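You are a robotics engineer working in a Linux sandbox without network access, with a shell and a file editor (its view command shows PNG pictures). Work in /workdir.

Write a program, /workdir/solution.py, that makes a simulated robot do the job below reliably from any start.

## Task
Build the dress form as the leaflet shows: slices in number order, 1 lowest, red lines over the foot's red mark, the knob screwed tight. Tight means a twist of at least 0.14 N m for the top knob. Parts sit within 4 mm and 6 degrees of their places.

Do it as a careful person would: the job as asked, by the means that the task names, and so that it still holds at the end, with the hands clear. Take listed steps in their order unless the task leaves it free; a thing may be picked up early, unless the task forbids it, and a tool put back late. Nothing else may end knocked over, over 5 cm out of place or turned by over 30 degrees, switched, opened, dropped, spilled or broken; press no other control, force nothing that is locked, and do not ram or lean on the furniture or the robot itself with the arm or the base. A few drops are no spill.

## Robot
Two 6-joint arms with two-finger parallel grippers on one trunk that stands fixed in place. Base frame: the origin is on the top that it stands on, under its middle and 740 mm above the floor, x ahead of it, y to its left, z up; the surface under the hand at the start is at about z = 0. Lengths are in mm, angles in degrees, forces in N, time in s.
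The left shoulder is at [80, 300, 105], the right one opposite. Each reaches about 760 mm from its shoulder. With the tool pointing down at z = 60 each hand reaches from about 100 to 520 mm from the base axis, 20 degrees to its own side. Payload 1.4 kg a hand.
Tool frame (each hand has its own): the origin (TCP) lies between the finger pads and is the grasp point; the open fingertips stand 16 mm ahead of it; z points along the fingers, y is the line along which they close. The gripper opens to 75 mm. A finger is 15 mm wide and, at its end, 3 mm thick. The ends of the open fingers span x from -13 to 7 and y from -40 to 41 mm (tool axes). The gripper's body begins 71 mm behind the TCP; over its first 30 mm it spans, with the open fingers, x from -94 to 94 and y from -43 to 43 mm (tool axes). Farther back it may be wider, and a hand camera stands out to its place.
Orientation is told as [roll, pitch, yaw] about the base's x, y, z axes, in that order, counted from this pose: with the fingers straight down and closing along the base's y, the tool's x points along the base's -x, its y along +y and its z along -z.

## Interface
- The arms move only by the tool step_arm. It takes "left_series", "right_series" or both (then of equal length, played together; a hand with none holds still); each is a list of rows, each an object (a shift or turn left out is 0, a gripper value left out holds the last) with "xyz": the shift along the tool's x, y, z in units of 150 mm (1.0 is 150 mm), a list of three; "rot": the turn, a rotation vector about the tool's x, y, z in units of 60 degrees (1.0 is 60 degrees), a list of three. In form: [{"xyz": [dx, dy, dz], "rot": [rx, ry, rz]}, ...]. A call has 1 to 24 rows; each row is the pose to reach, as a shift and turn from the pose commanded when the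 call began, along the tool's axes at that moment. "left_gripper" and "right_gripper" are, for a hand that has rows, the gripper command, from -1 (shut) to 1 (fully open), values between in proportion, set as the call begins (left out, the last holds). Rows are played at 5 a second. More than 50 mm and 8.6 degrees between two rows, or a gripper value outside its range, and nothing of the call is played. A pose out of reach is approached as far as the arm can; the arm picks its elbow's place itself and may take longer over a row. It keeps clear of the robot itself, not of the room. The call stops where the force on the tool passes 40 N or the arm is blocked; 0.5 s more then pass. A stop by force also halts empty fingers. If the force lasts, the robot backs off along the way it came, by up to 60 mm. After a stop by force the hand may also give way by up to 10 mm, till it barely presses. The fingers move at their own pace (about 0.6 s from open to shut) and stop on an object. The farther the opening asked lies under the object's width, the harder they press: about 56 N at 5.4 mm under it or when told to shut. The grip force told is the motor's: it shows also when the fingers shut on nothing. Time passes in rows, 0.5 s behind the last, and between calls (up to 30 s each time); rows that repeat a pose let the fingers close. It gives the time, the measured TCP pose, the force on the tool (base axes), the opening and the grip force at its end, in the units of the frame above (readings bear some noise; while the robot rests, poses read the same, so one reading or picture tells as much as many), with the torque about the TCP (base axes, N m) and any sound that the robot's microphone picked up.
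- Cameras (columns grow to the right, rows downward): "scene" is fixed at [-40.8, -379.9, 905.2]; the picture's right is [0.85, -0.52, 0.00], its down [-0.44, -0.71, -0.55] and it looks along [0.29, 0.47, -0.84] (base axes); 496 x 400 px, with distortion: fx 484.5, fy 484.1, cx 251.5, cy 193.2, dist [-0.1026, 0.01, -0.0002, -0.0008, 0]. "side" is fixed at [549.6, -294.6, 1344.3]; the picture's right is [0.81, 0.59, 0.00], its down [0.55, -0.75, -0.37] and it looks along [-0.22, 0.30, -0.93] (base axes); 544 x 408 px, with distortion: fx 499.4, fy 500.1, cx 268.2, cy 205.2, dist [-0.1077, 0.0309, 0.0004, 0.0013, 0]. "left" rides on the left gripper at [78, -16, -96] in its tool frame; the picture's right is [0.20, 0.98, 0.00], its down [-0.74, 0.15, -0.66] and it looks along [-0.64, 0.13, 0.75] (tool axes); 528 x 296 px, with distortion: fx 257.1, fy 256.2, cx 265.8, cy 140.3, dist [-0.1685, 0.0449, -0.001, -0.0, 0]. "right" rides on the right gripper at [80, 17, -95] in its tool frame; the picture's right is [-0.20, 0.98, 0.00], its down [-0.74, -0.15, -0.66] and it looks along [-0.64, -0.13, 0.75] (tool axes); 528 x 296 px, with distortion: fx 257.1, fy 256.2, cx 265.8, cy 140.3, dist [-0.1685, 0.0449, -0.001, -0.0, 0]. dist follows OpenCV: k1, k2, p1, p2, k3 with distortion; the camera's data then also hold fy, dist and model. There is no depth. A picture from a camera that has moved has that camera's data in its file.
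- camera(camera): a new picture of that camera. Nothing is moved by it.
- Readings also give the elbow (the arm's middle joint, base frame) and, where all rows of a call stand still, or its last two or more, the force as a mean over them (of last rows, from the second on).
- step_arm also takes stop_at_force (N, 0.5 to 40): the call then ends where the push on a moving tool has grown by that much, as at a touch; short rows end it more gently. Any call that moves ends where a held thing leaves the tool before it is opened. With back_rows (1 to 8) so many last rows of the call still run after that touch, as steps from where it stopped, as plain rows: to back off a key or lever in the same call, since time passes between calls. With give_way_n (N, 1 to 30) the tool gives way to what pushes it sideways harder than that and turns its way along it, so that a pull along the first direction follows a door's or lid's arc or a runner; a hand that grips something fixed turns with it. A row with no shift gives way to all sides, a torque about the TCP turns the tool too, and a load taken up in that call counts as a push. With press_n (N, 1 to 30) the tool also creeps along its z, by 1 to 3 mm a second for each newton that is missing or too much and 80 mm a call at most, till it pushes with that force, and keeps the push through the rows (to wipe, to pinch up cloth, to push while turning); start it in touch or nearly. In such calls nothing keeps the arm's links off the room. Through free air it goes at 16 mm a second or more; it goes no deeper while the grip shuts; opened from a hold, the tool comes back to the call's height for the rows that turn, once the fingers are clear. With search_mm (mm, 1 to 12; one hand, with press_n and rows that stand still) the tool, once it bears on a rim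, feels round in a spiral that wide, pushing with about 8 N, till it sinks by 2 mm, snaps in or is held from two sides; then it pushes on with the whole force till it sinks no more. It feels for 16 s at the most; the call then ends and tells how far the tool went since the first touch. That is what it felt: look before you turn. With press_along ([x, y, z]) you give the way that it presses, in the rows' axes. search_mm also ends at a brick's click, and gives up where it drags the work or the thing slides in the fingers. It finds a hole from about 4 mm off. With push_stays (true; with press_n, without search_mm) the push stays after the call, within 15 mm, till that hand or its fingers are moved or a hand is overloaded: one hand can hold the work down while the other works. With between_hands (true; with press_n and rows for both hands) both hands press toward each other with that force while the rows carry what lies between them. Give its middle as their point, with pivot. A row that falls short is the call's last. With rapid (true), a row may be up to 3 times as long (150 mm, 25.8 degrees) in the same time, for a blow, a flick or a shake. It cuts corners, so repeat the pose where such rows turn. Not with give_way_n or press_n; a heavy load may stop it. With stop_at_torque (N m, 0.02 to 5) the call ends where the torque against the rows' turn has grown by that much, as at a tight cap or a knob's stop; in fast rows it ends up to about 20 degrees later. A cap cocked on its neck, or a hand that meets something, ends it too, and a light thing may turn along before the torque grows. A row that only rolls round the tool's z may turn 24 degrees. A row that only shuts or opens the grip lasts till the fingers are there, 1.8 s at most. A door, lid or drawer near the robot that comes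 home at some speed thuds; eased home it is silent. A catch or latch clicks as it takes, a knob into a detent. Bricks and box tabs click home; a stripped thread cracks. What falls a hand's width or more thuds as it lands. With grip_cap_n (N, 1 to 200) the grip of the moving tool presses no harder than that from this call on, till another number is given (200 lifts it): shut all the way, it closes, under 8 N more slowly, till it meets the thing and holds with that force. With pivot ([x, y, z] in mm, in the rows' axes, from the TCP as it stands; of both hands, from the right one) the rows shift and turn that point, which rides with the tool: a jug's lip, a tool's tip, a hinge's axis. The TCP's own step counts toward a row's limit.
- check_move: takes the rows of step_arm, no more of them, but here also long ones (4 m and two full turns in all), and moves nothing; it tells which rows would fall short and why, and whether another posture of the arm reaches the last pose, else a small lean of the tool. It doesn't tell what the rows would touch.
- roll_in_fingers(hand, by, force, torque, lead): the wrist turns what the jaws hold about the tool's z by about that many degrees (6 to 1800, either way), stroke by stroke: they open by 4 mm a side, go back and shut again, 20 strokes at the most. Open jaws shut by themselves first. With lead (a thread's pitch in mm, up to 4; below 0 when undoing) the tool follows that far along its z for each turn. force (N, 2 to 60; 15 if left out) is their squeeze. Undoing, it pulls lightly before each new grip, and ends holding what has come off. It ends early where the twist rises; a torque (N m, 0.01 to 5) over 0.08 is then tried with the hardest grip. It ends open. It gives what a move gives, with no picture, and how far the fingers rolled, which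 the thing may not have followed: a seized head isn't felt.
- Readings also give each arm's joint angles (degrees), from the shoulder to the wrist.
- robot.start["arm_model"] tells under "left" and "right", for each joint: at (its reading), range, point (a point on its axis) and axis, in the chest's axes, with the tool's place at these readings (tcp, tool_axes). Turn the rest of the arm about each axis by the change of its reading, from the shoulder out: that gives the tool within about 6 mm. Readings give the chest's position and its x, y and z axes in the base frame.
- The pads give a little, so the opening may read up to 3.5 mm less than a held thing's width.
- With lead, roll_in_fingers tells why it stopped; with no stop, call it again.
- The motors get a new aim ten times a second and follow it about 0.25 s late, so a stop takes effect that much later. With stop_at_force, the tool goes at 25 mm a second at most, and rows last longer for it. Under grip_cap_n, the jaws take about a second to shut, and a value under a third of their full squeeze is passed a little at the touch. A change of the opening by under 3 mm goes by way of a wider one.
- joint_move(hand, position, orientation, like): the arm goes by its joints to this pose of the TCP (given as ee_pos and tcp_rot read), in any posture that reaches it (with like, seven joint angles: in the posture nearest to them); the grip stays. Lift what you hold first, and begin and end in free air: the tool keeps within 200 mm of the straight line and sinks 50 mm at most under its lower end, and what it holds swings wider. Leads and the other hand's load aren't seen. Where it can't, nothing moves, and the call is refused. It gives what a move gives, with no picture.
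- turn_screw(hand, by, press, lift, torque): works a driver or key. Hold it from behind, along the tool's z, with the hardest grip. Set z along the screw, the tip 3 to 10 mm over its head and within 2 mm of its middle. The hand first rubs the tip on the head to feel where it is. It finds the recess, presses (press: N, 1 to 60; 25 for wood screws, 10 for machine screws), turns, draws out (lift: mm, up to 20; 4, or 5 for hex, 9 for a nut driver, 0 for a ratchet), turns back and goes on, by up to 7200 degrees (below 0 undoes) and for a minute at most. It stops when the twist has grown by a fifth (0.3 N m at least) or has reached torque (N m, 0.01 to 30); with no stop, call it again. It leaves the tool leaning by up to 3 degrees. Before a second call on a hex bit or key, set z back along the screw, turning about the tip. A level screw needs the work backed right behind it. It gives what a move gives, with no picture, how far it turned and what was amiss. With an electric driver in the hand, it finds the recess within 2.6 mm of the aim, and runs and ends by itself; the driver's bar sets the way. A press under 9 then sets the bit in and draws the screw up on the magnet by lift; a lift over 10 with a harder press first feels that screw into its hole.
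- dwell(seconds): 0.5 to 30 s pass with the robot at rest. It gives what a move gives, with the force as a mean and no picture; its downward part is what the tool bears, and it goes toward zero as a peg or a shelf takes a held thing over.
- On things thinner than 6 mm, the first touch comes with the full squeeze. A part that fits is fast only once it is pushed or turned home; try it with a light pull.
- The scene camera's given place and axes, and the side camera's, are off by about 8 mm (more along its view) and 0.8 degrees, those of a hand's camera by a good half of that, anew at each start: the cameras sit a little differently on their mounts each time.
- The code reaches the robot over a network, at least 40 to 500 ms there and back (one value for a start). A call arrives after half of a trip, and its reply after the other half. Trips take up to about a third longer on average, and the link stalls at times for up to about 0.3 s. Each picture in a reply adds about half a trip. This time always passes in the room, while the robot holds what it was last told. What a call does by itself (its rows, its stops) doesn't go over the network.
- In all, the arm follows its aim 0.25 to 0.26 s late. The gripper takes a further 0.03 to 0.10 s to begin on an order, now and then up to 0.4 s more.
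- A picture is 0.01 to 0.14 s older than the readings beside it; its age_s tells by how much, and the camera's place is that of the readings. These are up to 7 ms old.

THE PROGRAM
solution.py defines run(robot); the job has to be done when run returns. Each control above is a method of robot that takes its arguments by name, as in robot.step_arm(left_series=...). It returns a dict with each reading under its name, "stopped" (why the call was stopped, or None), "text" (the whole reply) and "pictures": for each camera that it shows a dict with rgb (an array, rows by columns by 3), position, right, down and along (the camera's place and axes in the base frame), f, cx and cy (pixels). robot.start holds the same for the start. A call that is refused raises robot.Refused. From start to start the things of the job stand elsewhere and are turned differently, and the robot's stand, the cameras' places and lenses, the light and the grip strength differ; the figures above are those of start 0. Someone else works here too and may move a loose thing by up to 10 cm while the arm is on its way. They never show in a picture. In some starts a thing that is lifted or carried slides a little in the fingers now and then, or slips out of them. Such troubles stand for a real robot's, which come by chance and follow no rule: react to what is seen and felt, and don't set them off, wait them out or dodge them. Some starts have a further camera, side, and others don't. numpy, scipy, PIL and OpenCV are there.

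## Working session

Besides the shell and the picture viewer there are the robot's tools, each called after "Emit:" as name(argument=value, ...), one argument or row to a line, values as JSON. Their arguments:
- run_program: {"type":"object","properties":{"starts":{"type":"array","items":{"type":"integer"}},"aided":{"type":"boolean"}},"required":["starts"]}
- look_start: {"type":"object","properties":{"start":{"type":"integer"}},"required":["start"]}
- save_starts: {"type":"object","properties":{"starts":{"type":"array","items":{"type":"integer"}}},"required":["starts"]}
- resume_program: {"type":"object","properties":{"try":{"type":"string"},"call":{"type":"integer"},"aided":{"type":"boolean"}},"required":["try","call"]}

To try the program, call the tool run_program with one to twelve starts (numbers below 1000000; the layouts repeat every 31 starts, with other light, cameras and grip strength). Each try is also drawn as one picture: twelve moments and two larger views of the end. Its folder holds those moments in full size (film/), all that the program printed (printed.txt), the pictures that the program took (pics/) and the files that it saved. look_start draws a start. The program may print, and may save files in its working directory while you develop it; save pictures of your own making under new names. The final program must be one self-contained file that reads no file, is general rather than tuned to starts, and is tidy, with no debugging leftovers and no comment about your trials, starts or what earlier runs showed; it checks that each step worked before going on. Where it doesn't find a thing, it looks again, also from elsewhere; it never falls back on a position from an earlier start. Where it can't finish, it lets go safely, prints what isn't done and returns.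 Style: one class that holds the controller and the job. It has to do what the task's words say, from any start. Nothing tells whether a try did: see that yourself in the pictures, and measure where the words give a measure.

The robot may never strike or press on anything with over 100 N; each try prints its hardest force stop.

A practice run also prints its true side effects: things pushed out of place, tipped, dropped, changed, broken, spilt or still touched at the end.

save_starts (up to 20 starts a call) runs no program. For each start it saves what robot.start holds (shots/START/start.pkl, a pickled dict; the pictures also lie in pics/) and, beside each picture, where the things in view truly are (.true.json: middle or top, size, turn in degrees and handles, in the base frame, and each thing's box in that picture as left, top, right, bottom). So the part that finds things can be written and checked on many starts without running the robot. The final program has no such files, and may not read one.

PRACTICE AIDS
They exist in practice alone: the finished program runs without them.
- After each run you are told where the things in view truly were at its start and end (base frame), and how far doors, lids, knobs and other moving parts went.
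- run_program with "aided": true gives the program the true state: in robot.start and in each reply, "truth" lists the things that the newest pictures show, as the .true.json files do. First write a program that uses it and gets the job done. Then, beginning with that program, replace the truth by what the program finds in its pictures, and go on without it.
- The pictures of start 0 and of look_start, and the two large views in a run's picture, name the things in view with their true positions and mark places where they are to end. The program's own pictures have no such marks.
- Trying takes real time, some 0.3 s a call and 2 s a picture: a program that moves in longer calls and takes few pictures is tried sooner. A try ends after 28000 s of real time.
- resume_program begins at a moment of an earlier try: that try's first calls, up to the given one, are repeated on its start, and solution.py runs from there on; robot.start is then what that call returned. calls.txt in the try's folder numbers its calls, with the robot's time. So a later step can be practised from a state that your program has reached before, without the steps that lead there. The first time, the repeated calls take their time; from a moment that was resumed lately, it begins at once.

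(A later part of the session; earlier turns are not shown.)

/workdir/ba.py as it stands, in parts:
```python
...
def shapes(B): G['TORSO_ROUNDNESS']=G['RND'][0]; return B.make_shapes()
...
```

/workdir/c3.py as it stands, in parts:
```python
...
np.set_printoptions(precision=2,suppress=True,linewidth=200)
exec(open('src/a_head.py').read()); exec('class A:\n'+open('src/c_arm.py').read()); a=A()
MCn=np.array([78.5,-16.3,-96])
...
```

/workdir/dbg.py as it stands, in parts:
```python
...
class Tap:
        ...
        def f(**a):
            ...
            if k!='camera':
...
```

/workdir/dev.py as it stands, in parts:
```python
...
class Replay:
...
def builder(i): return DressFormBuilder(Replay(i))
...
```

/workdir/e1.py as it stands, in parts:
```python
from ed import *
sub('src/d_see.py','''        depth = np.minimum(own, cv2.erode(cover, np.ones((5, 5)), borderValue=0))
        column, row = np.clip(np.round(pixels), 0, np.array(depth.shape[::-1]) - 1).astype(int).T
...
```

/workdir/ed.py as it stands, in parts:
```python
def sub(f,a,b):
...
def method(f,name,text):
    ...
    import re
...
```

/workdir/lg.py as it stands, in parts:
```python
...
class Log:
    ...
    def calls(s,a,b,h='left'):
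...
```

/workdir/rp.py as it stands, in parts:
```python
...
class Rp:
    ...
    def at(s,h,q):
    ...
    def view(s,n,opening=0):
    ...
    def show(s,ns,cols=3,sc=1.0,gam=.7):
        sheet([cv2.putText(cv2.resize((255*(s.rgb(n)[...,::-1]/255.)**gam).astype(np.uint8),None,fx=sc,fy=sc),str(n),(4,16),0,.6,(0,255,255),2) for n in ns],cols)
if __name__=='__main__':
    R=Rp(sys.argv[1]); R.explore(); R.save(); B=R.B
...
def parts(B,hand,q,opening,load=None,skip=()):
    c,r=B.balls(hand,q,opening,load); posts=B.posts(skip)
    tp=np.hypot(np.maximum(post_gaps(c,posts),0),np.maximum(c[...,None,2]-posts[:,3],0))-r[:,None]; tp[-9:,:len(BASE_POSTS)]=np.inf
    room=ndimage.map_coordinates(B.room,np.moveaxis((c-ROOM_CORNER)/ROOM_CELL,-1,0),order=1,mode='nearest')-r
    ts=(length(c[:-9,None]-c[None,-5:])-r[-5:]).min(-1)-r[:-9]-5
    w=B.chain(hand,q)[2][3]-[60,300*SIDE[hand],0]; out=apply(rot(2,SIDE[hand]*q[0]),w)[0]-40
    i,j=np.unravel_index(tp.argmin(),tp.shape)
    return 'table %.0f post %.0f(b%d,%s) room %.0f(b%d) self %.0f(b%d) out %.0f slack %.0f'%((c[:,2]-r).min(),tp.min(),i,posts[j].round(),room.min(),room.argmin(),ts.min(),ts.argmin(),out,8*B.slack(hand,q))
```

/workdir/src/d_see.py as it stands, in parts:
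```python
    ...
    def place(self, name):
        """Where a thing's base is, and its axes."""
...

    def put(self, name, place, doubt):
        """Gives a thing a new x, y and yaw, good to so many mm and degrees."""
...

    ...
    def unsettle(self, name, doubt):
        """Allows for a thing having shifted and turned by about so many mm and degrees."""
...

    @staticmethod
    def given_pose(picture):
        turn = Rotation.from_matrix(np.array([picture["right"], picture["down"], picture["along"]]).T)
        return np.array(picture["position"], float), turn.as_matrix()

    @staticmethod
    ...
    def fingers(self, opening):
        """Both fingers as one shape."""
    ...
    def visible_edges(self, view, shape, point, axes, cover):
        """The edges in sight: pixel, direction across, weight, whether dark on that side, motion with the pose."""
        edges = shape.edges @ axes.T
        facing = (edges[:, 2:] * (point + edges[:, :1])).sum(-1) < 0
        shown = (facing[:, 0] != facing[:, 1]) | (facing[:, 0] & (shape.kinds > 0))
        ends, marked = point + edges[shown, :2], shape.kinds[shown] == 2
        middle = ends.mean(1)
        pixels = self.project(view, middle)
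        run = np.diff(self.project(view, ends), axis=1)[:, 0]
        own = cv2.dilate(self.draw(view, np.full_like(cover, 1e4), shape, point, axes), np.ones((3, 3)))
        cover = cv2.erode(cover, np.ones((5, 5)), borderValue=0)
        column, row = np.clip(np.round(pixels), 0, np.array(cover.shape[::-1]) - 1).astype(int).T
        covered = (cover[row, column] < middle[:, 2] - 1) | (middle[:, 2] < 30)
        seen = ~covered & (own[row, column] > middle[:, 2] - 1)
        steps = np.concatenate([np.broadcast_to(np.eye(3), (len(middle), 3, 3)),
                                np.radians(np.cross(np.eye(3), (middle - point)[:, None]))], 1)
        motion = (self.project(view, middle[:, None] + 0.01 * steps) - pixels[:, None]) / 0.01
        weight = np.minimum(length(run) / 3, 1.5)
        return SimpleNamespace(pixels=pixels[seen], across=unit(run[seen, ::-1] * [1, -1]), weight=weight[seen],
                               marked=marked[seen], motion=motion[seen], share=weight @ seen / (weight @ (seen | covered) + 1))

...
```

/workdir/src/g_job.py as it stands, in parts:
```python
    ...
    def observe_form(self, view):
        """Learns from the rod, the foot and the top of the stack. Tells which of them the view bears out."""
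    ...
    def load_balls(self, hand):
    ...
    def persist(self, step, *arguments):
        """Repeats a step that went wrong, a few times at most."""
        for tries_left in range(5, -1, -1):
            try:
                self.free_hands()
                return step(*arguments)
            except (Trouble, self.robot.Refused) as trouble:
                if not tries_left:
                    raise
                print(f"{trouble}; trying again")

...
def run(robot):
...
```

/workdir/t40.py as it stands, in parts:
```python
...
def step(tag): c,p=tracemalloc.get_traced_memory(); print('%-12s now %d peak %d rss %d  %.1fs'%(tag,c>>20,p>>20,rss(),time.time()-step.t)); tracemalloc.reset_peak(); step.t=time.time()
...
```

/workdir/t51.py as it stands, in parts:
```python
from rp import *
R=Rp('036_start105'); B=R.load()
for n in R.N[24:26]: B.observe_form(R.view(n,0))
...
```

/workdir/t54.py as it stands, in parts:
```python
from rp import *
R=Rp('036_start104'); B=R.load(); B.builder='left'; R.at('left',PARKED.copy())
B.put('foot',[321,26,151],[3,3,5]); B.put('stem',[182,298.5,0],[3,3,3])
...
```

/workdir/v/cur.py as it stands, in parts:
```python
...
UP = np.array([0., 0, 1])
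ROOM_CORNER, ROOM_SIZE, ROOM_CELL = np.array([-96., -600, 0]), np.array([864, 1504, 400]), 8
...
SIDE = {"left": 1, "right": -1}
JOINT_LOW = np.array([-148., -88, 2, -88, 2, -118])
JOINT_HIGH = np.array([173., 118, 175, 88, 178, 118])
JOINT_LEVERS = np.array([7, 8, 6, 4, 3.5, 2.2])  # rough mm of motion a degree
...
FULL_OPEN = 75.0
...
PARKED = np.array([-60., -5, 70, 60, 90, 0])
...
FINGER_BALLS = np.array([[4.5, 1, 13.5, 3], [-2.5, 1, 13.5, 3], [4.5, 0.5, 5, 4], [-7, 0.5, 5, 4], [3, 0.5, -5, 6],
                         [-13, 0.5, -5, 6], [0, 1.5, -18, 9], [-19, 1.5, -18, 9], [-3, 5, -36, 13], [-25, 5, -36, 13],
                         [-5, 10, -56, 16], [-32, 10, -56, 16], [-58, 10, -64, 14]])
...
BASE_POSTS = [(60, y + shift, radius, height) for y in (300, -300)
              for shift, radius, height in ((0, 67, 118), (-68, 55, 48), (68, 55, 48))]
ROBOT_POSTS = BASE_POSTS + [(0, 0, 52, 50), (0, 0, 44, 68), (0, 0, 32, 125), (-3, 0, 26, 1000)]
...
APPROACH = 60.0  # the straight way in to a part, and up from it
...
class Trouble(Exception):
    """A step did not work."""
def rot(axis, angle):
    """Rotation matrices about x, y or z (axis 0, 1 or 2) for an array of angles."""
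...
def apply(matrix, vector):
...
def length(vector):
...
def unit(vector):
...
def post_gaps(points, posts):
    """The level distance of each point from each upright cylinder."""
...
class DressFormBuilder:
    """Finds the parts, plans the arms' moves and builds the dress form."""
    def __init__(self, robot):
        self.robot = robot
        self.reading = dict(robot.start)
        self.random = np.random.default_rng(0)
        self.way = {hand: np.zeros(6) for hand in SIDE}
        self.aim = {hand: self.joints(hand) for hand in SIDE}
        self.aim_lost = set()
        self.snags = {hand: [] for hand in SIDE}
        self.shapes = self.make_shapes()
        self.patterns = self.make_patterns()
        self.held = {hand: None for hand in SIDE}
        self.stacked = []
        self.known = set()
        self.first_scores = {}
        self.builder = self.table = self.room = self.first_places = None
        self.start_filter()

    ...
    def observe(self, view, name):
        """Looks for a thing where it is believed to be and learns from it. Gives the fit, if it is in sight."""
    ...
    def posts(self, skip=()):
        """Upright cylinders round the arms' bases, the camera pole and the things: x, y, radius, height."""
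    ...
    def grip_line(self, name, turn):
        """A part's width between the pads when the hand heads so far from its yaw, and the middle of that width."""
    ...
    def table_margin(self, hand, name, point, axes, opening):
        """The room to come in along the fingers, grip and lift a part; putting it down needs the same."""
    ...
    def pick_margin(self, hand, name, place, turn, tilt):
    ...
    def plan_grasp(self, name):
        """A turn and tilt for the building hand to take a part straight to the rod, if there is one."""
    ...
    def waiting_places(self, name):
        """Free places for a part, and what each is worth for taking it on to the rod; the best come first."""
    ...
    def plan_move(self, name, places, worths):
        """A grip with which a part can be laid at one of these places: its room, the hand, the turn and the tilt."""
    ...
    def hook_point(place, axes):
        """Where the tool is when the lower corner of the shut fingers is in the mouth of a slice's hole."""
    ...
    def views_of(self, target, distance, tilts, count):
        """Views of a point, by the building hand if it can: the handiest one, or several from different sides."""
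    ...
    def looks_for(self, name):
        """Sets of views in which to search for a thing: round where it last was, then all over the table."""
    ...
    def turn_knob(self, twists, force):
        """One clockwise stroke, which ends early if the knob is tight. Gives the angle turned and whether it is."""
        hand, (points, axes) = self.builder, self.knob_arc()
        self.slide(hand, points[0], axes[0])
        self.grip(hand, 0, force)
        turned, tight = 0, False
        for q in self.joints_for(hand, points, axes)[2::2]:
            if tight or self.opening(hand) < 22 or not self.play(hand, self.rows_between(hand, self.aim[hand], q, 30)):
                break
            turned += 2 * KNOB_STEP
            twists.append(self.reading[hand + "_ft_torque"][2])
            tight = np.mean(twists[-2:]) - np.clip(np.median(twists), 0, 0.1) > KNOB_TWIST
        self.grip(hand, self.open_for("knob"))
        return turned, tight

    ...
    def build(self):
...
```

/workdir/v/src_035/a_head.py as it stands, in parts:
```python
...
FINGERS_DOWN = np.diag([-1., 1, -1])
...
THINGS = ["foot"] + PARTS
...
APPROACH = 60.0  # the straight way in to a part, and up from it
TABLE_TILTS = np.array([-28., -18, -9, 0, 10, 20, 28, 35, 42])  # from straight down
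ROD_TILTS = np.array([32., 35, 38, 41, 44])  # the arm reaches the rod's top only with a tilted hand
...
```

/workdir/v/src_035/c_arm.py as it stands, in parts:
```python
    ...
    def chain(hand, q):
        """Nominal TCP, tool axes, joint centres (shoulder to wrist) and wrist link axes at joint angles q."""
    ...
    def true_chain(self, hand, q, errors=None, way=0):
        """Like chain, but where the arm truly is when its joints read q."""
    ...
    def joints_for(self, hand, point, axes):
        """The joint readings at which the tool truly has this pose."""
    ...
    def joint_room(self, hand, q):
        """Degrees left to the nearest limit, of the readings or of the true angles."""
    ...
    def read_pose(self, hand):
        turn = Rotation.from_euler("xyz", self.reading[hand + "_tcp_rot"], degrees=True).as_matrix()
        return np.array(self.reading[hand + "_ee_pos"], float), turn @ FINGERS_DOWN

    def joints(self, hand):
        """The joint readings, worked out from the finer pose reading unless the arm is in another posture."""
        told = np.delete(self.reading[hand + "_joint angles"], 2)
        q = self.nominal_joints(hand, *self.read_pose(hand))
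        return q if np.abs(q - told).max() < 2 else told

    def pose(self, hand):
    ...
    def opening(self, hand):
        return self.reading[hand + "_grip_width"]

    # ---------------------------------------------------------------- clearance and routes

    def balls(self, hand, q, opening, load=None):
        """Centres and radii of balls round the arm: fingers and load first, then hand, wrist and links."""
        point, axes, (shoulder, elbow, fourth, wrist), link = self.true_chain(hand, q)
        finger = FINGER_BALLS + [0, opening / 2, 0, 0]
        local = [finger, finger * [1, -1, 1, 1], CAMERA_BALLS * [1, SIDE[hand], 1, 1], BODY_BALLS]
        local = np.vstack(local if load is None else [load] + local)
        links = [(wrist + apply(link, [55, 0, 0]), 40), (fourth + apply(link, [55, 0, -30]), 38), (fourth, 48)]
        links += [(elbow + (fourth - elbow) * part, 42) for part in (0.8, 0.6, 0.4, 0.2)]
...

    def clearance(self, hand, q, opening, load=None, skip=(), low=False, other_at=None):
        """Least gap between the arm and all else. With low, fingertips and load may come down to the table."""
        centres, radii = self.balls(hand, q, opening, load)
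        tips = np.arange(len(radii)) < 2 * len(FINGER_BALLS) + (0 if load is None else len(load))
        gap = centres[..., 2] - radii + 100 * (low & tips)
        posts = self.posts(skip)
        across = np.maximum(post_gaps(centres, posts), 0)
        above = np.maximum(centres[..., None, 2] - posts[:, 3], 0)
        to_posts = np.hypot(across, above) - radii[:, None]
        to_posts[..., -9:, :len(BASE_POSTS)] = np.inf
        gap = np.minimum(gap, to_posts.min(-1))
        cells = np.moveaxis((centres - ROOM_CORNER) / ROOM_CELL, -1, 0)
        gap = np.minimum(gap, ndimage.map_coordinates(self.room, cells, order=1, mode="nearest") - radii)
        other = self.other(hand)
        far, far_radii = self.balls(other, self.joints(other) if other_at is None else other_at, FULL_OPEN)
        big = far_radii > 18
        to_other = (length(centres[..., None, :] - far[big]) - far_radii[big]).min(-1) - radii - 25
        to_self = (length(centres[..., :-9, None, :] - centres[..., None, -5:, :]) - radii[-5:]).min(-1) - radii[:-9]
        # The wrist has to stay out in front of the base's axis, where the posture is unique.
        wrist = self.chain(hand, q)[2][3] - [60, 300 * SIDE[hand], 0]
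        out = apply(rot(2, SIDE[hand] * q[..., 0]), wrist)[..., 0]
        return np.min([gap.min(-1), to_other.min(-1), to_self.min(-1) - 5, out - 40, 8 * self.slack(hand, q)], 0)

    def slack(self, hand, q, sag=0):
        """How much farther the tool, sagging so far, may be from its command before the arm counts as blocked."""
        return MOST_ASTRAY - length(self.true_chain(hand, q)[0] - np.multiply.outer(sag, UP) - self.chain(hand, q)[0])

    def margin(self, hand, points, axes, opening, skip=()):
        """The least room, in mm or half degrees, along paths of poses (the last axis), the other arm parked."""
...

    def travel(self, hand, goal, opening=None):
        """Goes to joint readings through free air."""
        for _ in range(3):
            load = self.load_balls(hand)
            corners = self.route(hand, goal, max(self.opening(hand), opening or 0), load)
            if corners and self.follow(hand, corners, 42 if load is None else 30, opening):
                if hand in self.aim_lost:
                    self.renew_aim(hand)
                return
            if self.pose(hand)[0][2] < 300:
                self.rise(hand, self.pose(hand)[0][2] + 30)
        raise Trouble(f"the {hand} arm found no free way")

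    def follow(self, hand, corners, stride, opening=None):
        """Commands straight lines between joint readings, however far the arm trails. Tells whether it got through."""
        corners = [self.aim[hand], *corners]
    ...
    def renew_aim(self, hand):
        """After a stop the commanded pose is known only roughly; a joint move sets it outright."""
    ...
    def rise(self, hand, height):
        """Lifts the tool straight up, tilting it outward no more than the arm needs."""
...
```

```bash
cd /workdir && grep -n "self.balls(\|\.share\|self.route(" src/*.py; cat > e2.py <<'E'
from ed import *
sub('src/d_see.py','''        return SimpleNamespace(pixels=pixels[seen], across=unit(run[seen, ::-1] * [1, -1]), weight=weight[seen],
                               marked=marked[seen], motion=motion[seen], share=weight @ seen / (weight @ (seen | covered) + 1))''',
'''        share = weight @ seen / (weight @ (seen | covered) + 1)
        return SimpleNamespace(pixels=pixels[seen], across=unit(run[seen, ::-1] * [1, -1]), weight=weight[seen],
                               marked=marked[seen], motion=motion[seen], share=share)''')
sub('src/c_arm.py','''    def balls(self, hand, q, opening, load=None):
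        """Centres and radii of balls round the arm: fingers and load first, then hand, wrist and links."""
        point, axes, (shoulder, elbow, fourth, wrist), link = self.true_chain(hand, q)
''','''    @staticmethod
    def balls(hand, chain, opening, load=None):
        """Centres and radii of balls round the arm: load and fingers first, then hand, wrist and links."""
        point, axes, (shoulder, elbow, fourth, wrist), link = chain
''')
method('c_arm','clearance','''
    def clearance(self, hand, q, opening, load=None, skip=(), low=False, other_at=None):
        """Least gap between the arm and all else. With low, fingertips and load may come down to the table."""
        def to_posts_and_self(balls, posts):
            across, above = post_gaps(balls, posts), balls[..., None, 2] - posts[:, 3]
            to_posts = np.hypot(np.maximum(across, 0), np.maximum(above, 0)) - radii[:, None]
            to_posts[..., -9:, :len(BASE_POSTS)] = np.inf
            to_self = (length(balls[..., :-9, None, :] - balls[..., None, -5:, :]) - radii[-5:]).min(-1) - radii[:-9]
            return np.minimum(to_posts.min((-2, -1)), to_self.min(-1) - 5)

        read, other = self.chain(hand, q), self.other(hand)
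        centres, radii = self.balls(hand, self.true_chain(hand, q), opening, load)
        tips = low & (np.arange(len(radii)) < 2 * len(FINGER_BALLS) + (0 if load is None else len(load)))
        cells = np.moveaxis((centres - ROOM_CORNER) / ROOM_CELL, -1, 0)
        to_room = ndimage.map_coordinates(self.room, cells, order=1, mode="nearest") - radii
        # What the map has close over the table may be a mere shadow, so it weighs less than a sure obstacle.
        to_room = np.where(tips & (to_room < 0), to_room / 3, to_room)
        far, far_radii = self.balls(other, self.true_chain(other, self.joints(other) if other_at is None else other_at),
                                    FULL_OPEN)
        big = far_radii > 18
        to_other = (length(centres[..., None, :] - far[big]) - far_radii[big]).min(-1) - radii - 25
        # The robot's own guard against meeting itself goes by the readings.
        guard = to_posts_and_self(self.balls(hand, read, opening, load)[0], np.array(ROBOT_POSTS)) + 5
        # The wrist has to stay out in front of the base's axis, where the posture is unique.
        out = apply(rot(2, SIDE[hand] * q[..., 0]), read[2][3] - [60, 300 * SIDE[hand], 0])[..., 0] - 40
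        return np.min([np.min([centres[..., 2] - radii + 100 * tips, to_room, to_other], (0, -1)), guard, out,
                       to_posts_and_self(centres, self.posts(skip)), 8 * self.slack(hand, q)], 0)
''')
method('c_arm','route','''
    def route(self, hand, goal, opening, load, ample):
        """Joint-space corners of a way to the goal with ample room, found by two random trees; None if there is none."""
        start = self.joints(hand)
        gaps = self.clearance(hand, np.array([start, goal]), opening, load)

        def apart(a, b):
            return length((b - a) * JOINT_LEVERS)

        def free(a, b, most=ample):
            path = np.linspace(a, b, int(apart(a, b) / 12) + 2)
            wanted = (gaps[:, None] + ample / 150 * np.array([apart(path, start), apart(path, goal)])).min(0) - 2
            return bool((self.clearance(hand, path, opening, load) > np.minimum(wanted, most)).all())

        def sapling(root):
            """The way out of a tight spot mostly leads up, or back along the fingers."""
            point, axes = self.true_chain(hand, root)[:2]
            ends = self.joints_for(hand, point + APPROACH * unit(np.array([UP, UP - axes[:, 2], -axes[:, 2]])), axes)
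            return [[root]] + [[root, end] for end in ends if self.joint_room(hand, end) > 1 and free(root, end)]

        def taut(corners):
            for _ in range(60):
                k = self.random.integers(len(corners) - 2) + 1
                before, corner, after = corners[k - 1:k + 2]
                if free(before, after) and len(corners) > 3:
                    del corners[k]
                    continue
                shares = self.random.random() * self.random.integers(2, size=6)
                nearer = corner + shares * ((before + after) / 2 - corner)
                if free(before, nearer, 30) and free(nearer, after, 30):
                    corners[k] = nearer
            return corners[1:]

        if free(start, goal):
            return [goal]
        trees = [sapling(start), sapling(goal)]
        for attempt in range(600):
            grown, met = trees[attempt % 2], trees[1 - attempt % 2]
            aim = start + (goal - start) * self.random.random() + self.random.normal(0, [20, 25, 25, 30, 25, 30])
            aim = np.clip(aim, JOINT_LOW + 12, JOINT_HIGH - 12)
            branch = min(grown, key=lambda way: apart(way[-1], aim))
            aim = branch[-1] + (aim - branch[-1]) * min(1, self.random.uniform(60, 300) / apart(branch[-1], aim))
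            if not free(branch[-1], aim):
                continue
            grown.append(branch + [aim])
            partner = min(met, key=lambda way: apart(way[-1], aim))
            if free(aim, partner[-1]):
                return taut((grown[-1] + partner[::-1])[::1 - 2 * (attempt % 2)])
        return None
''')
method('c_arm','travel','''
    def travel(self, hand, goal, opening=None):
        """Goes to joint readings through free air. A goal that it can't get to is shunned from then on."""
        for _ in range(3):
            load, widest = self.load_balls(hand), max(self.opening(hand), opening or 0)
            corners = self.route(hand, goal, widest, load, 22) or self.route(hand, goal, widest, load, 10)
            if corners and self.follow(hand, corners, 42 if load is None else 30, opening):
                if hand in self.aim_lost:
                    self.renew_aim(hand)
                return
            if self.pose(hand)[0][2] < 300:
                self.rise(hand, self.pose(hand)[0][2] + 30)
        self.snags[hand].append(goal)
        raise Trouble(f"the {hand} arm found no free way")
''')
sub('src/g_job.py','range(5, -1, -1)','range(8, -1, -1)')
sub('rp.py','B.balls(hand,q,opening,load)','B.balls(hand,B.true_chain(hand,q),opening,load)')
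E
python3 e2.py; awk 'length>120' src/*.py
cat > t55.py <<'E'
from rp import *
R=Rp('036_start105'); B=R.load()
for n in R.N[24:26]: B.observe_form(R.view(n,0))
q=np.array([ 63.38,-44.27,106.62,78.38,83.48,-1.95]); h='left'
R.at('right',PARKED.copy()); R.at('left',PARKED.copy())
for ample in (22,22,10,10):
    t=time.time(); print(ample,B.route(h,q,48,None,ample),time.time()-t)
R=Rp('036_start104'); B=R.load(); B.builder='left'; R.at('left',PARKED.copy())
B.put('foot',[321,26,151],[3,3,5]); B.put('stem',[182,298.5,0],[3,3,3])
print(B.plan_grasp('stem'),B.plan_move('stem',*B.waiting_places('stem')))
for n in [150,152,165,177,242]:
    v=R.view(n,0 if n<160 or 230<n<240 else 50); B.unsettle('stem',[1,1,1.5]); f=B.observe(v,'stem'); print(n,f and (round(f.score,2),round(f.agreement,2),round(f.share,2),f.good))
E
python3 t55.py
```

```text
src/c_arm.py:107:        centres, radii = self.balls(hand, q, opening, load)
src/c_arm.py:119:        far, far_radii = self.balls(other, self.joints(other) if other_at is None else other_at, FULL_OPEN)
src/c_arm.py:235:            corners = self.route(hand, goal, max(self.opening(hand), opening or 0), load)
src/d_see.py:237:                               information=information, pull=pull, share=edges.share,
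src/e_find.py:18:        if found is None or found.share < {"foot": 0.3, "rod": 0.06}.get(name, 0.55 if on_table else 0.12):
src/e_find.py:247:            if edges.share > 0.2:
        """Joint-space corners of a way to the goal with ample room, found by two random trees; None if there is none."""
22 None 4.282731771469116
22 None 4.213543176651001
10 [array([ 38.1 , -20.91,  83.29,  76.  ,  53.38, -12.72]), array([ 63.38, -44.27, 106.62,  78.38,  83.48,  -1.95])] 2.108372449874878
10 [array([ 19.81, -22.17,  58.42,  22.74,  54.45,  34.81]), array([ 63.38, -44.27, 106.62,  78.38,  83.48,  -1.95])] 2.2759222984313965
None (np.float64(-2.275019604949481), 'left', 300, np.float64(0.0))
150 (np.float64(0.67), np.float64(0.86), np.float64(0.97), np.True_)
152 (np.float64(0.68), np.float64(0.86), np.float64(0.99), np.True_)
165 (np.float64(0.72), np.float64(0.77), np.float64(0.99), np.True_)
177 (np.float64(0.63), np.float64(0.8), np.float64(0.99), np.True_)
242 (np.float64(0.71), np.float64(0.8), np.float64(0.99), np.True_)
```

```bash
cd /workdir && cat > e3.py <<'E'
from ed import *
sub('src/c_arm.py','''    def route(self, hand, goal, opening, load, ample):
        """Joint-space corners of a way to the goal with ample room, found by two random trees; None if there is none."""
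''','''    def route(self, hand, goal, opening, load, ample, growth):
        """Joint-space corners of a free way to the goal, found by two random trees; None if there is none.

        The room that the way keeps has to grow from what its ends have until it is ample.
        """
''')
sub('src/c_arm.py','ample / 150 * np.array','growth * np.array')
sub('src/c_arm.py','''            corners = self.route(hand, goal, widest, load, 22) or self.route(hand, goal, widest, load, 10)
''','''            corners = next(filter(None, (self.route(hand, goal, widest, load, *room) for room in ROUTE_ROOMS)), None)
''')
sub('src/a_head.py','''TABLE_TILTS =''','''ROUTE_ROOMS = [(22, 0.15), (20, 0.05), (10, 0.03)]  # from generous to tight: mm, and their growth along the way
TABLE_TILTS =''')
E
python3 e3.py; awk 'length>120' src/*.py
cat > ks.py <<'E'
"kinematic stress test: real maps, random arm errors, parts moved at random"
from dev import *
import types,traceback
SN=sorted(glob.glob('runs/02[28]_*/snap_set_foot*')+glob.glob('runs/03[457]_*/snap_set_foot*'))
SN=list({int(f.split('start')[1].split('/')[0])%31:f for f in SN}.items())
class Kin(DressFormBuilder):
    def setup(s,seed,pmove):
        s.g=np.random.default_rng(seed); s.lay,f=SN[seed%len(SN)]; d=pickle.load(open(f,'rb'))
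        prior=s.spread.copy(); s.__dict__.update({k:v for k,v in d['vars'].items() if k!='snags'}); s.reading.update(d['reading'])
        e=s.g.multivariate_normal(np.zeros(84),prior[:84,:84])*0.85
        for h in SIDE: k=s.slots[h]; s.state[k[:18]]=e[k[:18]]; s.state[k[18:]]=0; s.at(h,s.aim[h])
        s.spread[:84,:84]=np.eye(84)*.01
        s.T={n:s.state[s.slots[n]].copy() for n in THINGS}; s.tomove={n for n in THINGS if s.g.random()<pmove}; s.ev=[]; s.rows=0; s.w=0
    def at(s,h,q):
        p,a=s.chain(h,q)[:2]; s.reading[h+'_ee_pos']=list(p); s.reading[h+'_tcp_rot']=list(Rotation.from_matrix(a@FINGERS_DOWN).as_euler('xyz',degrees=True)); s.reading[h+'_joint angles']=list(np.insert(q,2,0)); s.aim[h]=q.copy()
    def guard(s,h,q):
        c,r=s.balls(h,s.chain(h,q),s.opening(h)); P=np.array(ROBOT_POSTS)
        tp=np.hypot(np.maximum(post_gaps(c,P),0),np.maximum(c[...,None,2]-P[:,3],0))-r[:,None]; tp[...,-9:,:6]=np.inf
        return np.minimum(tp.min((-1,-2)),((length(c[...,:-9,None,:]-c[...,None,-5:,:])-r[-5:]).min(-1)-r[:-9]).min(-1)-5)
    def play(s,h,path,opening=None,**k):
        path=np.atleast_2d(path); s.rows+=len(path)
        if opening is not None: s.reading[h+'_grip_width']=opening if opening>0 else s.w
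        bad=[(s.guard(h,path)<-5.9,'guard'),(np.minimum(path-JOINT_LOW,JOINT_HIGH-path).min(-1)<-2,'limit'),(s.slack(h,path)<-4,'astray')]
        for b,why in bad:
            if b.any():
                k=np.argmax(b); s.ev.append(why+':'+sys._getframe(2).f_code.co_name+'/'+sys._getframe(3).f_code.co_name)
                if k: s.at(h,path[k-1])
                s.snags[h].append(s.aim[h]); return False
        s.at(h,path[-1]); return True
    def route(s,h,goal,o,l,ample,growth):
        r=DressFormBuilder.route(s,h,goal,o,l,ample,growth)
        if r is None: s.ev.append('noroute%d'%ample); s.keep('route',(h,goal,o,l))
        return r
    def keep(s,tag,arg=None): pickle.dump(({k:v for k,v in s.__dict__.items() if k not in('robot','shapes','patterns')},arg),open('v/ks/%d_%s_%s.pkl'%(s.seed,s.cur,tag),'wb'))
    def look(s,h): return SimpleNamespace(hand=h)
    def survey(s,scatter=0): s.ev.append('survey'); return [0]
    def shift(s,n):
        s.tomove.discard(n); sh=s.shapes[n]
        for _ in range(200):
            p=s.T[n][:2]+s.g.uniform(40,100)*rot(2,s.g.uniform(0,360))[:2,0]; c=((p-ROOM_CORNER[:2])//8).astype(int)
            if post_gaps(p,s.posts([n])).min()>sh.radius+4 and s.table[c[0],c[1]]>sh.radius-8 and p[0]>100: s.T[n][:2]=p; return True
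    def confirm(s,v,n):
        if n in s.tomove and s.shift(n): s.known.discard(n); raise Trouble('moved')
    def search(s,n,rescues=0):
        s.known.discard(n); next(s.looks_for(n)); spot=s.T[n]*[1,1,0]
        if n!='foot' and not (list(s.views_of(spot,250,range(-20,31,10),4)) or list(s.views_of(spot,350,range(-40,61,10),4))): s.ev.append('noview'); s.keep('view'); return False
        s.put(n,s.T[n],.5); return True
    def observe_form(s,v):
        if 'foot' in s.tomove and s.shift('foot'): s.fm=1
        if getattr(s,'fm',0):
            if length(s.place('foot')[0][:2]-s.T['foot'][:2])>5: return set()
            s.fm=0
        return set(THINGS+['rod'])
    def measure_load(s,v,spins=()): return 0
    def pick(s,h,n,turn,tilt):
        s.w=s.grip_line(n,turn)[0]-2; m=s.pick_margin(h,n,s.state[s.slots[n]],turn,tilt)
        if m<0: s.ev.append('pick%.0f'%m); s.keep('pick')
        try: DressFormBuilder.pick(s,h,n,turn,tilt)
        finally: s.w=0
        s.np+=1
    def move_foot(s,*a):
        s.w=8; DressFormBuilder.move_foot(s,*a); s.w=0; s.np+=1
        if not getattr(s,'fm',0): s.T['foot']=s.state[s.slots['foot']].copy()
    def put_down(s,h,place): n=s.held[h].name; s.T[n]=place.copy(); DressFormBuilder.put_down(s,h,place)
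    def tip_out(s,h): n=s.held[h].name; s.ev.append('tipout'); DressFormBuilder.tip_out(s,h); s.T[n]=s.state[s.slots[n]].copy()
    def drag(s,h,n,spot,axes):
        m=s.table_margin(h,n,s.hook_point(s.place(n)[0],axes),axes,0); s.ev.append('drag'+('%.0f'%m if m<0 else '')); DressFormBuilder.drag(s,h,n,spot,axes); s.T[n][:2]=spot[:2]
    def held_gap(s): return 7
    def knob_gap(s): return 2
    def turn_knob(s,tw,f): s.w=24; s.reading[s.builder+'_ft_torque']=[0,0,0]; r=DressFormBuilder.turn_knob(s,tw,f); s.ev.append('arc%d'%r[0]); return r[0],True
    def persist(s,step,*a):
        s.cur=(a[0] if a else step.__name__).replace(' ',''); s.ev=[]; s.np=0
        def st(*a):
            try: return step(*a)
            except Trouble as e:
                if str(e)!='moved': s.ev.append('<%s>'%e)
                raise
        try: DressFormBuilder.persist(s,st,*a)
        except Trouble: s.keep('fail'); s.ev.append('FAIL'); raise
        finally:
            ev=[e for e in s.ev if e!='survey']
            if ev or s.np>2: s.out+=' | %s%s %s'%(s.cur,'x%d'%s.np if s.np>2 else '',' '.join(ev))
def make(seed,pmove=.6):
    B=Kin(Replay(0)); B.robot.Refused=KeyError; B.seed=seed; B.out=''; B.setup(seed,pmove); return B
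def restore(f):
    d,arg=pickle.load(open(f,'rb')); B=make(d['seed']); B.__dict__.update(d); B.keep=lambda *a:0; return B,arg
if __name__=='__main__':
    os.makedirs('v/ks',exist_ok=True); import builtins; P=builtins.print; builtins.print=lambda *a,**k:0
    for seed in range(*map(int,sys.argv[1:4])):
        t=time.time(); B=make(seed); B.explore=lambda:0
        try: B.build()
        except Exception: B.out+=traceback.format_exc()
        P(seed,'L%d'%B.lay,B.builder and B.builder[0],len(B.stacked),'%.0fs'%(time.time()-t),B.out,flush=True)
E
(timeout 420 python3 ks.py 0 100 2 > v/ks0.txt 2>&1 & timeout 420 python3 ks.py 1 100 2 > v/ks1.txt 2>&1; wait); cat v/ks0.txt v/ks1.txt | cut -c1-700
```

```text
0 L10 l 6 51s  | slice5 pick-2Traceback (most recent call last):
  File "/workdir/ks.py", line 91, in <module>
    try: B.build()
         ~~~~~~~^^
  File "v/cur.py", line 2072, in build
    self.persist(self.stack, name)
    ~~~~~~~~~~~~^^^^^^^^^^^^^^^^^^
  File "/workdir/ks.py", line 78, in persist
    try: DressFormBuilder.persist(s,st,*a)
         ~~~~~~~~~~~~~~~~~~~~~~~~^^^^^^^^^
  File "v/cur.py", line 2061, in persist
    return step(*arguments)
  File "/workdir/ks.py", line 74, in st
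    try: return step(*a)
                ~~~~^^^^
  File "v/cur.py", line 1952, in stack
    self.fetch(name)
    ~~~~~~~~~~^^^^^^
  File "v/cur.py", line 1871, in fetch
    self.pick(hand, name, turn, tilt)
    ~~~~~~~~~^^^^^^^^^^^^^^^^^^^^^^^^
  File "/workdir/ks.py", line 57, in pick
    if m<0: s.ev.append('pick%.0f'%m); s.keep('pick')
                                       ~~~~~~^^^^^^^^
  File "/workdir/ks.py", line 34, in keep
    def keep(s,tag,arg=None): pickle.dump(({k:v for k,v in s.__dict__.items() if k not in('robot','shapes','patterns')},arg),open('v/ks/%d_%s_%s.pkl'%(s.seed,s.cur,tag),'wb'))
                              ~~~~~~~~~~~^^^^^^^^^^^^^^^^^^^^^^^^^^^^^^^^^^^^^^^^^^^^^^^^^^^^^^^^^^^^^^^^^^^^^^^^^^^^^^^^^^^^^^^^^^^^^^^^^^^^^^^^^^^^^^^^^^^^^^^^^^^^^^^^^^^^^^
_pickle.PicklingError: Can't pickle <function <lambda> at 0x7f444593bc40>: attribute lookup <lambda> on __main__ failed

2 L2 r 14 152s  | slice2 drag | fit_knob arc84
4 L5 l 0 15s  | set_foot noroute22Traceback (most recent call last):
  File "/workdir/ks.py", line 91, in <module>
    try: B.build()
         ~~~~~~~^^
  File "v/cur.py", line 2070, in build
    self.persist(self.set_foot)
    ~~~~~~~~~~~~^^^^^^^^^^^^^^^
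  File "/workdir/ks.py", line 78, in persist
    try: DressFormBuilder.persist(s,st,*a)
         ~~~~~~~~~~~~~~~~~~~~~~~~^^^^^^^^^
  File "v/cur.py", line 2061, in persist
    return step(*arguments)
  File "/workdir/ks.py", line 74, in st
    try: return step(*a)
                ~~~~^^^^
  File "v/cur.py", line 1828, in set_foot
    self.move_foot(*self.plan_foot_stroke(goal))
    ~~~~~~~~~~~~~~^^^^^^^^^^^^^^^^^^^^^^^^^^^^^^
  File "/workdir/ks.py", line 62, in move_foot
    s.w=8; DressFormBuilder.move_foot(s,*a); s.w=0; s.np+=1
           ~~~~~~~~~~~~~~~~~~~~~~~~~~^^^^^^
  File "v/cur.py", line 1836, in move_foot
    self.travel(hand, self.joints_for(hand, point - ROD_APPROACH * axes[:, 2], axes), ROD_OPENING)
    ~~~~~~~~~~~^^^^^^^^^^^^^^^^^^^^^^^^^^^^^^^^^^^^^^^^^^^^^^^^^^^^^^^^^^^^^^^^^^^^^^^^^^^^^^^^^^^
  File "v/cur.py", line 573, in travel
    corners = next(filter(None, (self.route(hand, goal, widest, load, *room) for room in ROUTE_ROOMS)), None)
  File "v/cur.py", line 573, in <genexpr>
    corners = next(filter(None, (self.route(hand, goal, widest, load, *room) for room in ROUTE_ROOMS)), None)
                                 ~~~~~~~~~~^^^^^^^^^^^^^^^^^^^^^^^^^^^^^^^^^
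  File "/workdir/ks.py", line 32, in route
    if r is None: s.ev.append('noroute%d'%ample); s.keep('route',(h,goal,o,l))
                                                  ~~~~~~^^^^^^^^^^^^^^^^^^^^^^
  File "/workdir/ks.py", line 34, in keep
    def keep(s,tag,arg=None): pickle.dump(({k:v for k,v in s.__dict__.items() if k not in('robot','shapes','patterns')},arg),open('v/ks/%d_%s_%s.pkl'%(s.seed,s.cur,tag),'wb'))
                              ~~~~~~~~~~~^^^^^^^^^^^^^^^^^^^^^^^^^^^^^^^^^^^^^^^^^^^^^^^^^^^^^^^^^^^^^^^^^^^^^^^^^^^^^^^^^^^^^^^^^^^^^^^^^^^^^^^^^^^^^^^^^^^^^^^^^^^^^^^^^^^^^^
_pickle.PicklingError: Can't pickle <function <lambda> at 0x7f4457506c00>: attribute lookup <lambda> on __main__ failed

6 L23 l 1 22s  | hemplate pick-2Traceback (most recent call last):
  File "/workdir/ks.py", line 91, in <module>
    try: B.build()
         ~~~~~~~^^
  File "v/cur.py", line 2072, in build
    self.persist(self.stack, name)
    ~~~~~~~~~~~~^^^^^^^^^^^^^^^^^^
  File "/workdir/ks.py", line 78, in persist
    try: DressFormBuilder.persist(s,st,*a)
         ~~~~~~~~~~~~~~~~~~~~~~~~^^^^^^^^^
  File "v/cur.py", line 2061, in persist
    return step(*arguments)
  File "/workdir/ks.py", line 74, in st
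    try: return step(*a)
                ~~~~^^^^
  File "v/cur.py", line 1952, in stack
    self.fetch(name)
    ~~~~~~~~~~^^^^^^
  File "v/cur.py", line 1871, in fetch
    self.pick(hand, name, turn, tilt)
    ~~~~~~~~~^^^^^^^^^^^^^^^^^^^^^^^^
  File "/workdir/ks.py", line 57, in pick
    if m<0: s.ev.append('pick%.0f'%m); s.keep('pick')
                                       ~~~~~~^^^^^^^^
  File "/workdir/ks.py", line 34, in keep
    def keep(s,tag,arg=None): pickle.dump(({k:v for k,v in s.__dict__.items() if k not in('robot','shapes','patterns')},arg),open('v/ks/%d_%s_%s.pkl'%(s.seed,s.cur,tag),'wb'))
                              ~~~~~~~~~~~^^^^^^^^^^^^^^^^^^^^^^^^^^^^^^^^^^^^^^^^^^^^^^^^^^^^^^^^^^^^^^^^^^^^^^^^^^^^^^^^^^^^^^^^^^^^^^^^^^^^^^^^^^^^^^^^^^^^^^^^^^^^^^^^^^^^^^
_pickle.PicklingError: Can't pickle <function <lambda> at 0x7f4457506c00>: attribute lookup <lambda> on __main__ failed

8 L9 r 14 118s  | fit_knob arc70
1 L12 l 0 11s  | set_foot noroute22Traceback (most recent call last):
  File "/workdir/ks.py", line 91, in <module>
    try: B.build()
         ~~~~~~~^^
  File "v/cur.py", line 2070, in build
    self.persist(self.set_foot)
    ~~~~~~~~~~~~^^^^^^^^^^^^^^^
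  File "/workdir/ks.py", line 78, in persist
    try: DressFormBuilder.persist(s,st,*a)
         ~~~~~~~~~~~~~~~~~~~~~~~~^^^^^^^^^
  File "v/cur.py", line 2061, in persist
    return step(*arguments)
  File "/workdir/ks.py", line 74, in st
    try: return step(*a)
                ~~~~^^^^
  File "v/cur.py", line 1828, in set_foot
    self.move_foot(*self.plan_foot_stroke(goal))
    ~~~~~~~~~~~~~~^^^^^^^^^^^^^^^^^^^^^^^^^^^^^^
  File "/workdir/ks.py", line 62, in move_foot
    s.w=8; DressFormBuilder.move_foot(s,*a); s.w=0; s.np+=1
           ~~~~~~~~~~~~~~~~~~~~~~~~~~^^^^^^
  File "v/cur.py", line 1836, in move_foot
    self.travel(hand, self.joints_for(hand, point - ROD_APPROACH * axes[:, 2], axes), ROD_OPENING)
    ~~~~~~~~~~~^^^^^^^^^^^^^^^^^^^^^^^^^^^^^^^^^^^^^^^^^^^^^^^^^^^^^^^^^^^^^^^^^^^^^^^^^^^^^^^^^^^
  File "v/cur.py", line 573, in travel
    corners = next(filter(None, (self.route(hand, goal, widest, load, *room) for room in ROUTE_ROOMS)), None)
  File "v/cur.py", line 573, in <genexpr>
    corners = next(filter(None, (self.route(hand, goal, widest, load, *room) for room in ROUTE_ROOMS)), None)
                                 ~~~~~~~~~~^^^^^^^^^^^^^^^^^^^^^^^^^^^^^^^^^
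  File "/workdir/ks.py", line 32, in route
    if r is None: s.ev.append('noroute%d'%ample); s.keep('route',(h,goal,o,l))
                                                  ~~~~~~^^^^^^^^^^^^^^^^^^^^^^
  File "/workdir/ks.py", line 34, in keep
    def keep(s,tag,arg=None): pickle.dump(({k:v for k,v in s.__dict__.items() if k not in('robot','shapes','patterns')},arg),open('v/ks/%d_%s_%s.pkl'%(s.seed,s.cur,tag),'wb'))
                              ~~~~~~~~~~~^^^^^^^^^^^^^^^^^^^^^^^^^^^^^^^^^^^^^^^^^^^^^^^^^^^^^^^^^^^^^^^^^^^^^^^^^^^^^^^^^^^^^^^^^^^^^^^^^^^^^^^^^^^^^^^^^^^^^^^^^^^^^^^^^^^^^^
_pickle.PicklingError: Can't pickle <function <lambda> at 0x7f0d0670fc40>: attribute lookup <lambda> on __main__ failed

3 L4 l 14 140s  | slice2 drag | fit_knob arc84
5 L8 l 1 33s  | hemplate pick-0Traceback (most recent call last):
  File "/workdir/ks.py", line 91, in <module>
    try: B.build()
         ~~~~~~~^^
  File "v/cur.py", line 2072, in build
    self.persist(self.stack, name)
    ~~~~~~~~~~~~^^^^^^^^^^^^^^^^^^
  File "/workdir/ks.py", line 78, in persist
    try: DressFormBuilder.persist(s,st,*a)
         ~~~~~~~~~~~~~~~~~~~~~~~~^^^^^^^^^
  File "v/cur.py", line 2061, in persist
    return step(*arguments)
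  File "/workdir/ks.py", line 74, in st
    try: return step(*a)
                ~~~~^^^^
  File "v/cur.py", line 1952, in stack
    self.fetch(name)
    ~~~~~~~~~~^^^^^^
  File "v/cur.py", line 1871, in fetch
    self.pick(hand, name, turn, tilt)
    ~~~~~~~~~^^^^^^^^^^^^^^^^^^^^^^^^
  File "/workdir/ks.py", line 57, in pick
    if m<0: s.ev.append('pick%.0f'%m); s.keep('pick')
                                       ~~~~~~^^^^^^^^
  File "/workdir/ks.py", line 34, in keep
    def keep(s,tag,arg=None): pickle.dump(({k:v for k,v in s.__dict__.items() if k not in('robot','shapes','patterns')},arg),open('v/ks/%d_%s_%s.pkl'%(s.seed,s.cur,tag),'wb'))
                              ~~~~~~~~~~~^^^^^^^^^^^^^^^^^^^^^^^^^^^^^^^^^^^^^^^^^^^^^^^^^^^^^^^^^^^^^^^^^^^^^^^^^^^^^^^^^^^^^^^^^^^^^^^^^^^^^^^^^^^^^^^^^^^^^^^^^^^^^^^^^^^^^^
_pickle.PicklingError: Can't pickle <function <lambda> at 0x7f0d0670fc40>: attribute lookup <lambda> on __main__ failed

7 L6 r 0 13s  | stem pick-2Traceback (most recent call last):
  File "/workdir/ks.py", line 91, in <module>
    try: B.build()
         ~~~~~~~^^
  File "v/cur.py", line 2072, in build
    self.persist(self.stack, name)
    ~~~~~~~~~~~~^^^^^^^^^^^^^^^^^^
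  File "/workdir/ks.py", line 78, in persist
    try: DressFormBuilder.persist(s,st,*a)
         ~~~~~~~~~~~~~~~~~~~~~~~~^^^^^^^^^
  File "v/cur.py", line 2061, in persist
    return step(*arguments)
  File "/workdir/ks.py", line 74, in st
    try: return step(*a)
                ~~~~^^^^
  File "v/cur.py", line 1952, in stack
    self.fetch(name)
    ~~~~~~~~~~^^^^^^
  File "v/cur.py", line 1871, in fetch
    self.pick(hand, name, turn, tilt)
    ~~~~~~~~~^^^^^^^^^^^^^^^^^^^^^^^^
  File "/workdir/ks.py", line 57, in pick
    if m<0: s.ev.append('pick%.0f'%m); s.keep('pick')
                                       ~~~~~~^^^^^^^^
  File "/workdir/ks.py", line 34, in keep
    def keep(s,tag,arg=None): pickle.dump(({k:v for k,v in s.__dict__.items() if k not in('robot','shapes','patterns')},arg),open('v/ks/%d_%s_%s.pkl'%(s.seed,s.cur,tag),'wb'))
                              ~~~~~~~~~~~^^^^^^^^^^^^^^^^^^^^^^^^^^^^^^^^^^^^^^^^^^^^^^^^^^^^^^^^^^^^^^^^^^^^^^^^^^^^^^^^^^^^^^^^^^^^^^^^^^^^^^^^^^^^^^^^^^^^^^^^^^^^^^^^^^^^^^
_pickle.PicklingError: Can't pickle <function <lambda> at 0x7f0d0670fc40>: attribute lookup <lambda> on __main__ failed

9 L11 l 14 114s  | fit_knob arc84
11 L15 r 0 19s  | stem pick-1Traceback (most recent call last):
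  File "/workdir/ks.py", line 91, in <module>
    try: B.build()
         ~~~~~~~^^
  File "v/cur.py", line 2072, in build
    self.persist(self.stack, name)
    ~~~~~~~~~~~~^^^^^^^^^^^^^^^^^^
  File "/workdir/ks.py", line 78, in persist
    try: DressFormBuilder.persist(s,st,*a)
         ~~~~~~~~~~~~~~~~~~~~~~~~^^^^^^^^^
  File "v/cur.py", line 2061, in persist
    return step(*arguments)
  File "/workdir/ks.py", line 74, in st
    try: return step(*a)
                ~~~~^^^^
  File "v/cur.py", line 1952, in stack
    self.fetch(name)
    ~~~~~~~~~~^^^^^^
  File "v/cur.py", line 1871, in fetch
    self.pick(hand, name, turn, tilt)
    ~~~~~~~~~^^^^^^^^^^^^^^^^^^^^^^^^
  File "/workdir/ks.py", line 57, in pick
    if m<0: s.ev.append('pick%.0f'%m); s.keep('pick')
                                       ~~~~~~^^^^^^^^
  File "/workdir/ks.py", line 34, in keep
    def keep(s,tag,arg=None): pickle.dump(({k:v for k,v in s.__dict__.items() if k not in('robot','shapes','patterns')},arg),open('v/ks/%d_%s_%s.pkl'%(s.seed,s.cur,tag),'wb'))
                              ~~~~~~~~~~~^^^^^^^^^^^^^^^^^^^^^^^^^^^^^^^^^^^^^^^^^^^^^^^^^^^^^^^^^^^^^^^^^^^^^^^^^^^^^^^^^^^^^^^^^^^^^^^^^^^^^^^^^^^^^^^^^^^^^^^^^^^^^^^^^^^^^^
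_pickle.PicklingError: Can't pickle <function <lambda> at 0x7f0d0670fc40>: attribute lookup <lambda> on __main__ failed
```

```bash
cd /workdir && sed -i "s/if k not in('robot','shapes','patterns')},arg)/if k not in('robot','shapes','patterns','explore')},arg)/; s/B.out+=traceback.format_exc()/B.out+=traceback.format_exc()[-400:]/" ks.py && (timeout 900 python3 ks.py 1 100 2 > v/ks1.txt 2>&1 &) ; timeout 300 python3 -m cProfile -o v/prof ks.py 0 1 1 | cut -c1-500; python3 -c "
import pstats; pstats.Stats('v/prof').sort_stats('cumtime').print_stats(32)" | cut -c1-130 | tail -36; (timeout 700 python3 ks.py 4 100 2 > v/ks0.txt 2>&1 &)
```

```text
0 L10 l 14 92s  | slice5 pick-2 | slice8 drag drag drag | fit_knob arc84

   ncalls  tottime  percall  cumtime  percall filename:lineno(function)
    397/1    0.004    0.000   92.437   92.437 {built-in method builtins.exec}
        1    0.000    0.000   92.437   92.437 ks.py:1(<module>)
        1    0.000    0.000   90.548   90.548 v/cur.py:2067(build)
       15    0.000    0.000   89.365    5.958 ks.py:71(persist)
       15    0.000    0.000   89.365    5.958 v/cur.py:2056(persist)
       19    0.000    0.000   89.364    4.703 ks.py:73(st)
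    10037    9.849    0.001   86.188    0.009 v/cur.py:430(clearance)
       16    0.000    0.000   80.010    5.001 v/cur.py:1948(stack)
       18    0.001    0.000   61.929    3.441 v/cur.py:1855(fetch)
      111    0.002    0.000   58.611    0.528 v/cur.py:569(travel)
  202/183    0.000    0.000   58.515    0.320 {built-in method builtins.next}
      222    0.001    0.000   58.397    0.263 v/cur.py:573(<genexpr>)
      111    0.001    0.000   58.396    0.526 ks.py:30(route)
      111    0.047    0.000   58.395    0.526 v/cur.py:475(route)
     8842    0.246    0.000   57.646    0.007 v/cur.py:486(free)
       52    0.227    0.004   52.296    1.006 v/cur.py:497(taut)
    20074   16.679    0.001   36.610    0.002 v/cur.py:432(to_posts_and_self)
      785    0.041    0.000   30.676    0.039 v/cur.py:461(margin)
      487    0.007    0.000   26.799    0.055 v/cur.py:1288(table_margin)
       14    0.003    0.000   20.435    1.460 v/cur.py:1881(aim_at_rod)
       22    0.000    0.000   20.143    0.916 ks.py:55(pick)
       22    0.002    0.000   20.059    0.912 v/cur.py:1697(pick)
      439    0.003    0.000   20.040    0.046 v/cur.py:1294(pick_margin)
   384474   17.116    0.000   17.116    0.000 {method 'reduce' of 'numpy.ufunc' objects}
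    85376    0.193    0.000   16.496    0.000 v/cur.py:177(length)
       33    0.000    0.000   13.723    0.416 v/cur.py:1309(rod_grasps)
    20456   13.687    0.001   13.687    0.001 v/cur.py:189(post_gaps)
        8    0.000    0.000   13.011    1.626 v/cur.py:1340(waiting_places)
       83    0.002    0.000   12.449    0.150 v/cur.py:1572(views_of)
       26    0.000    0.000   10.388    0.400 v/cur.py:1613(locate)
        6    0.000    0.000   10.388    1.731 ks.py:44(search)
```

```bash
cd /workdir && cat > t56.py <<'E'
from rp import *
R=Rp('036_start100'); T={int(l.split()[0]):l.split()[1] for l in open(R.run+'/calls.txt')}
N=[n for n in R.N if n>640]; print([(n,T[n]) for n in N][:150])
R.show(N[8:8+48*2:2],6,.4)
E
python3 t56.py | cut -c1-2500
```

```text
[(642, '1249.4'), (644, '1252.1'), (646, '1254.6'), (648, '1257.8'), (650, '1260.6'), (652, '1263.4'), (656, '1277.0'), (658, '1279.5'), (660, '1282.8'), (662, '1285.8'), (664, '1288.2'), (666, '1291.4'), (669, '1301.0'), (671, '1303.9'), (673, '1306.3'), (675, '1309.2'), (677, '1312.0'), (679, '1314.4'), (683, '1346.8'), (685, '1348.8'), (687, '1351.0'), (689, '1353.0'), (699, '1381.7'), (706, '1409.2'), (708, '1413.8'), (710, '1416.6'), (712, '1423.3'), (714, '1426.0'), (716, '1430.5'), (718, '1433.3'), (720, '1440.6'), (722, '1443.3'), (728, '1453.3'), (731, '1463.0'), (739, '1476.1'), (741, '1480.9'), (743, '1483.9'), (751, '1496.9'), (753, '1502.1'), (760, '1513.2'), (762, '1517.8'), (764, '1520.5'), (772, '1533.2'), (774, '1539.0'), (776, '1541.3'), (784, '1555.7'), (789, '1563.7'), (800, '1584.7'), (810, '1605.4'), (820, '1625.7'), (830, '1645.8'), (840, '1666.5'), (850, '1687.0'), (860, '1707.5'), (870, '1726.4'), (880, '1745.6'), (890, '1765.0'), (900, '1784.4'), (910, '1803.5'), (920, '1823.3'), (930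, '1842.2'), (940, '1861.7'), (950, '1881.2'), (960, '1900.0'), (970, '1919.2'), (980, '1938.5'), (990, '1957.7'), (1000, '1977.2'), (1010, '1996.8'), (1020, '2016.0'), (1030, '2035.6'), (1040, '2054.8'), (1050, '2074.1'), (1055, '2085.3')]
```

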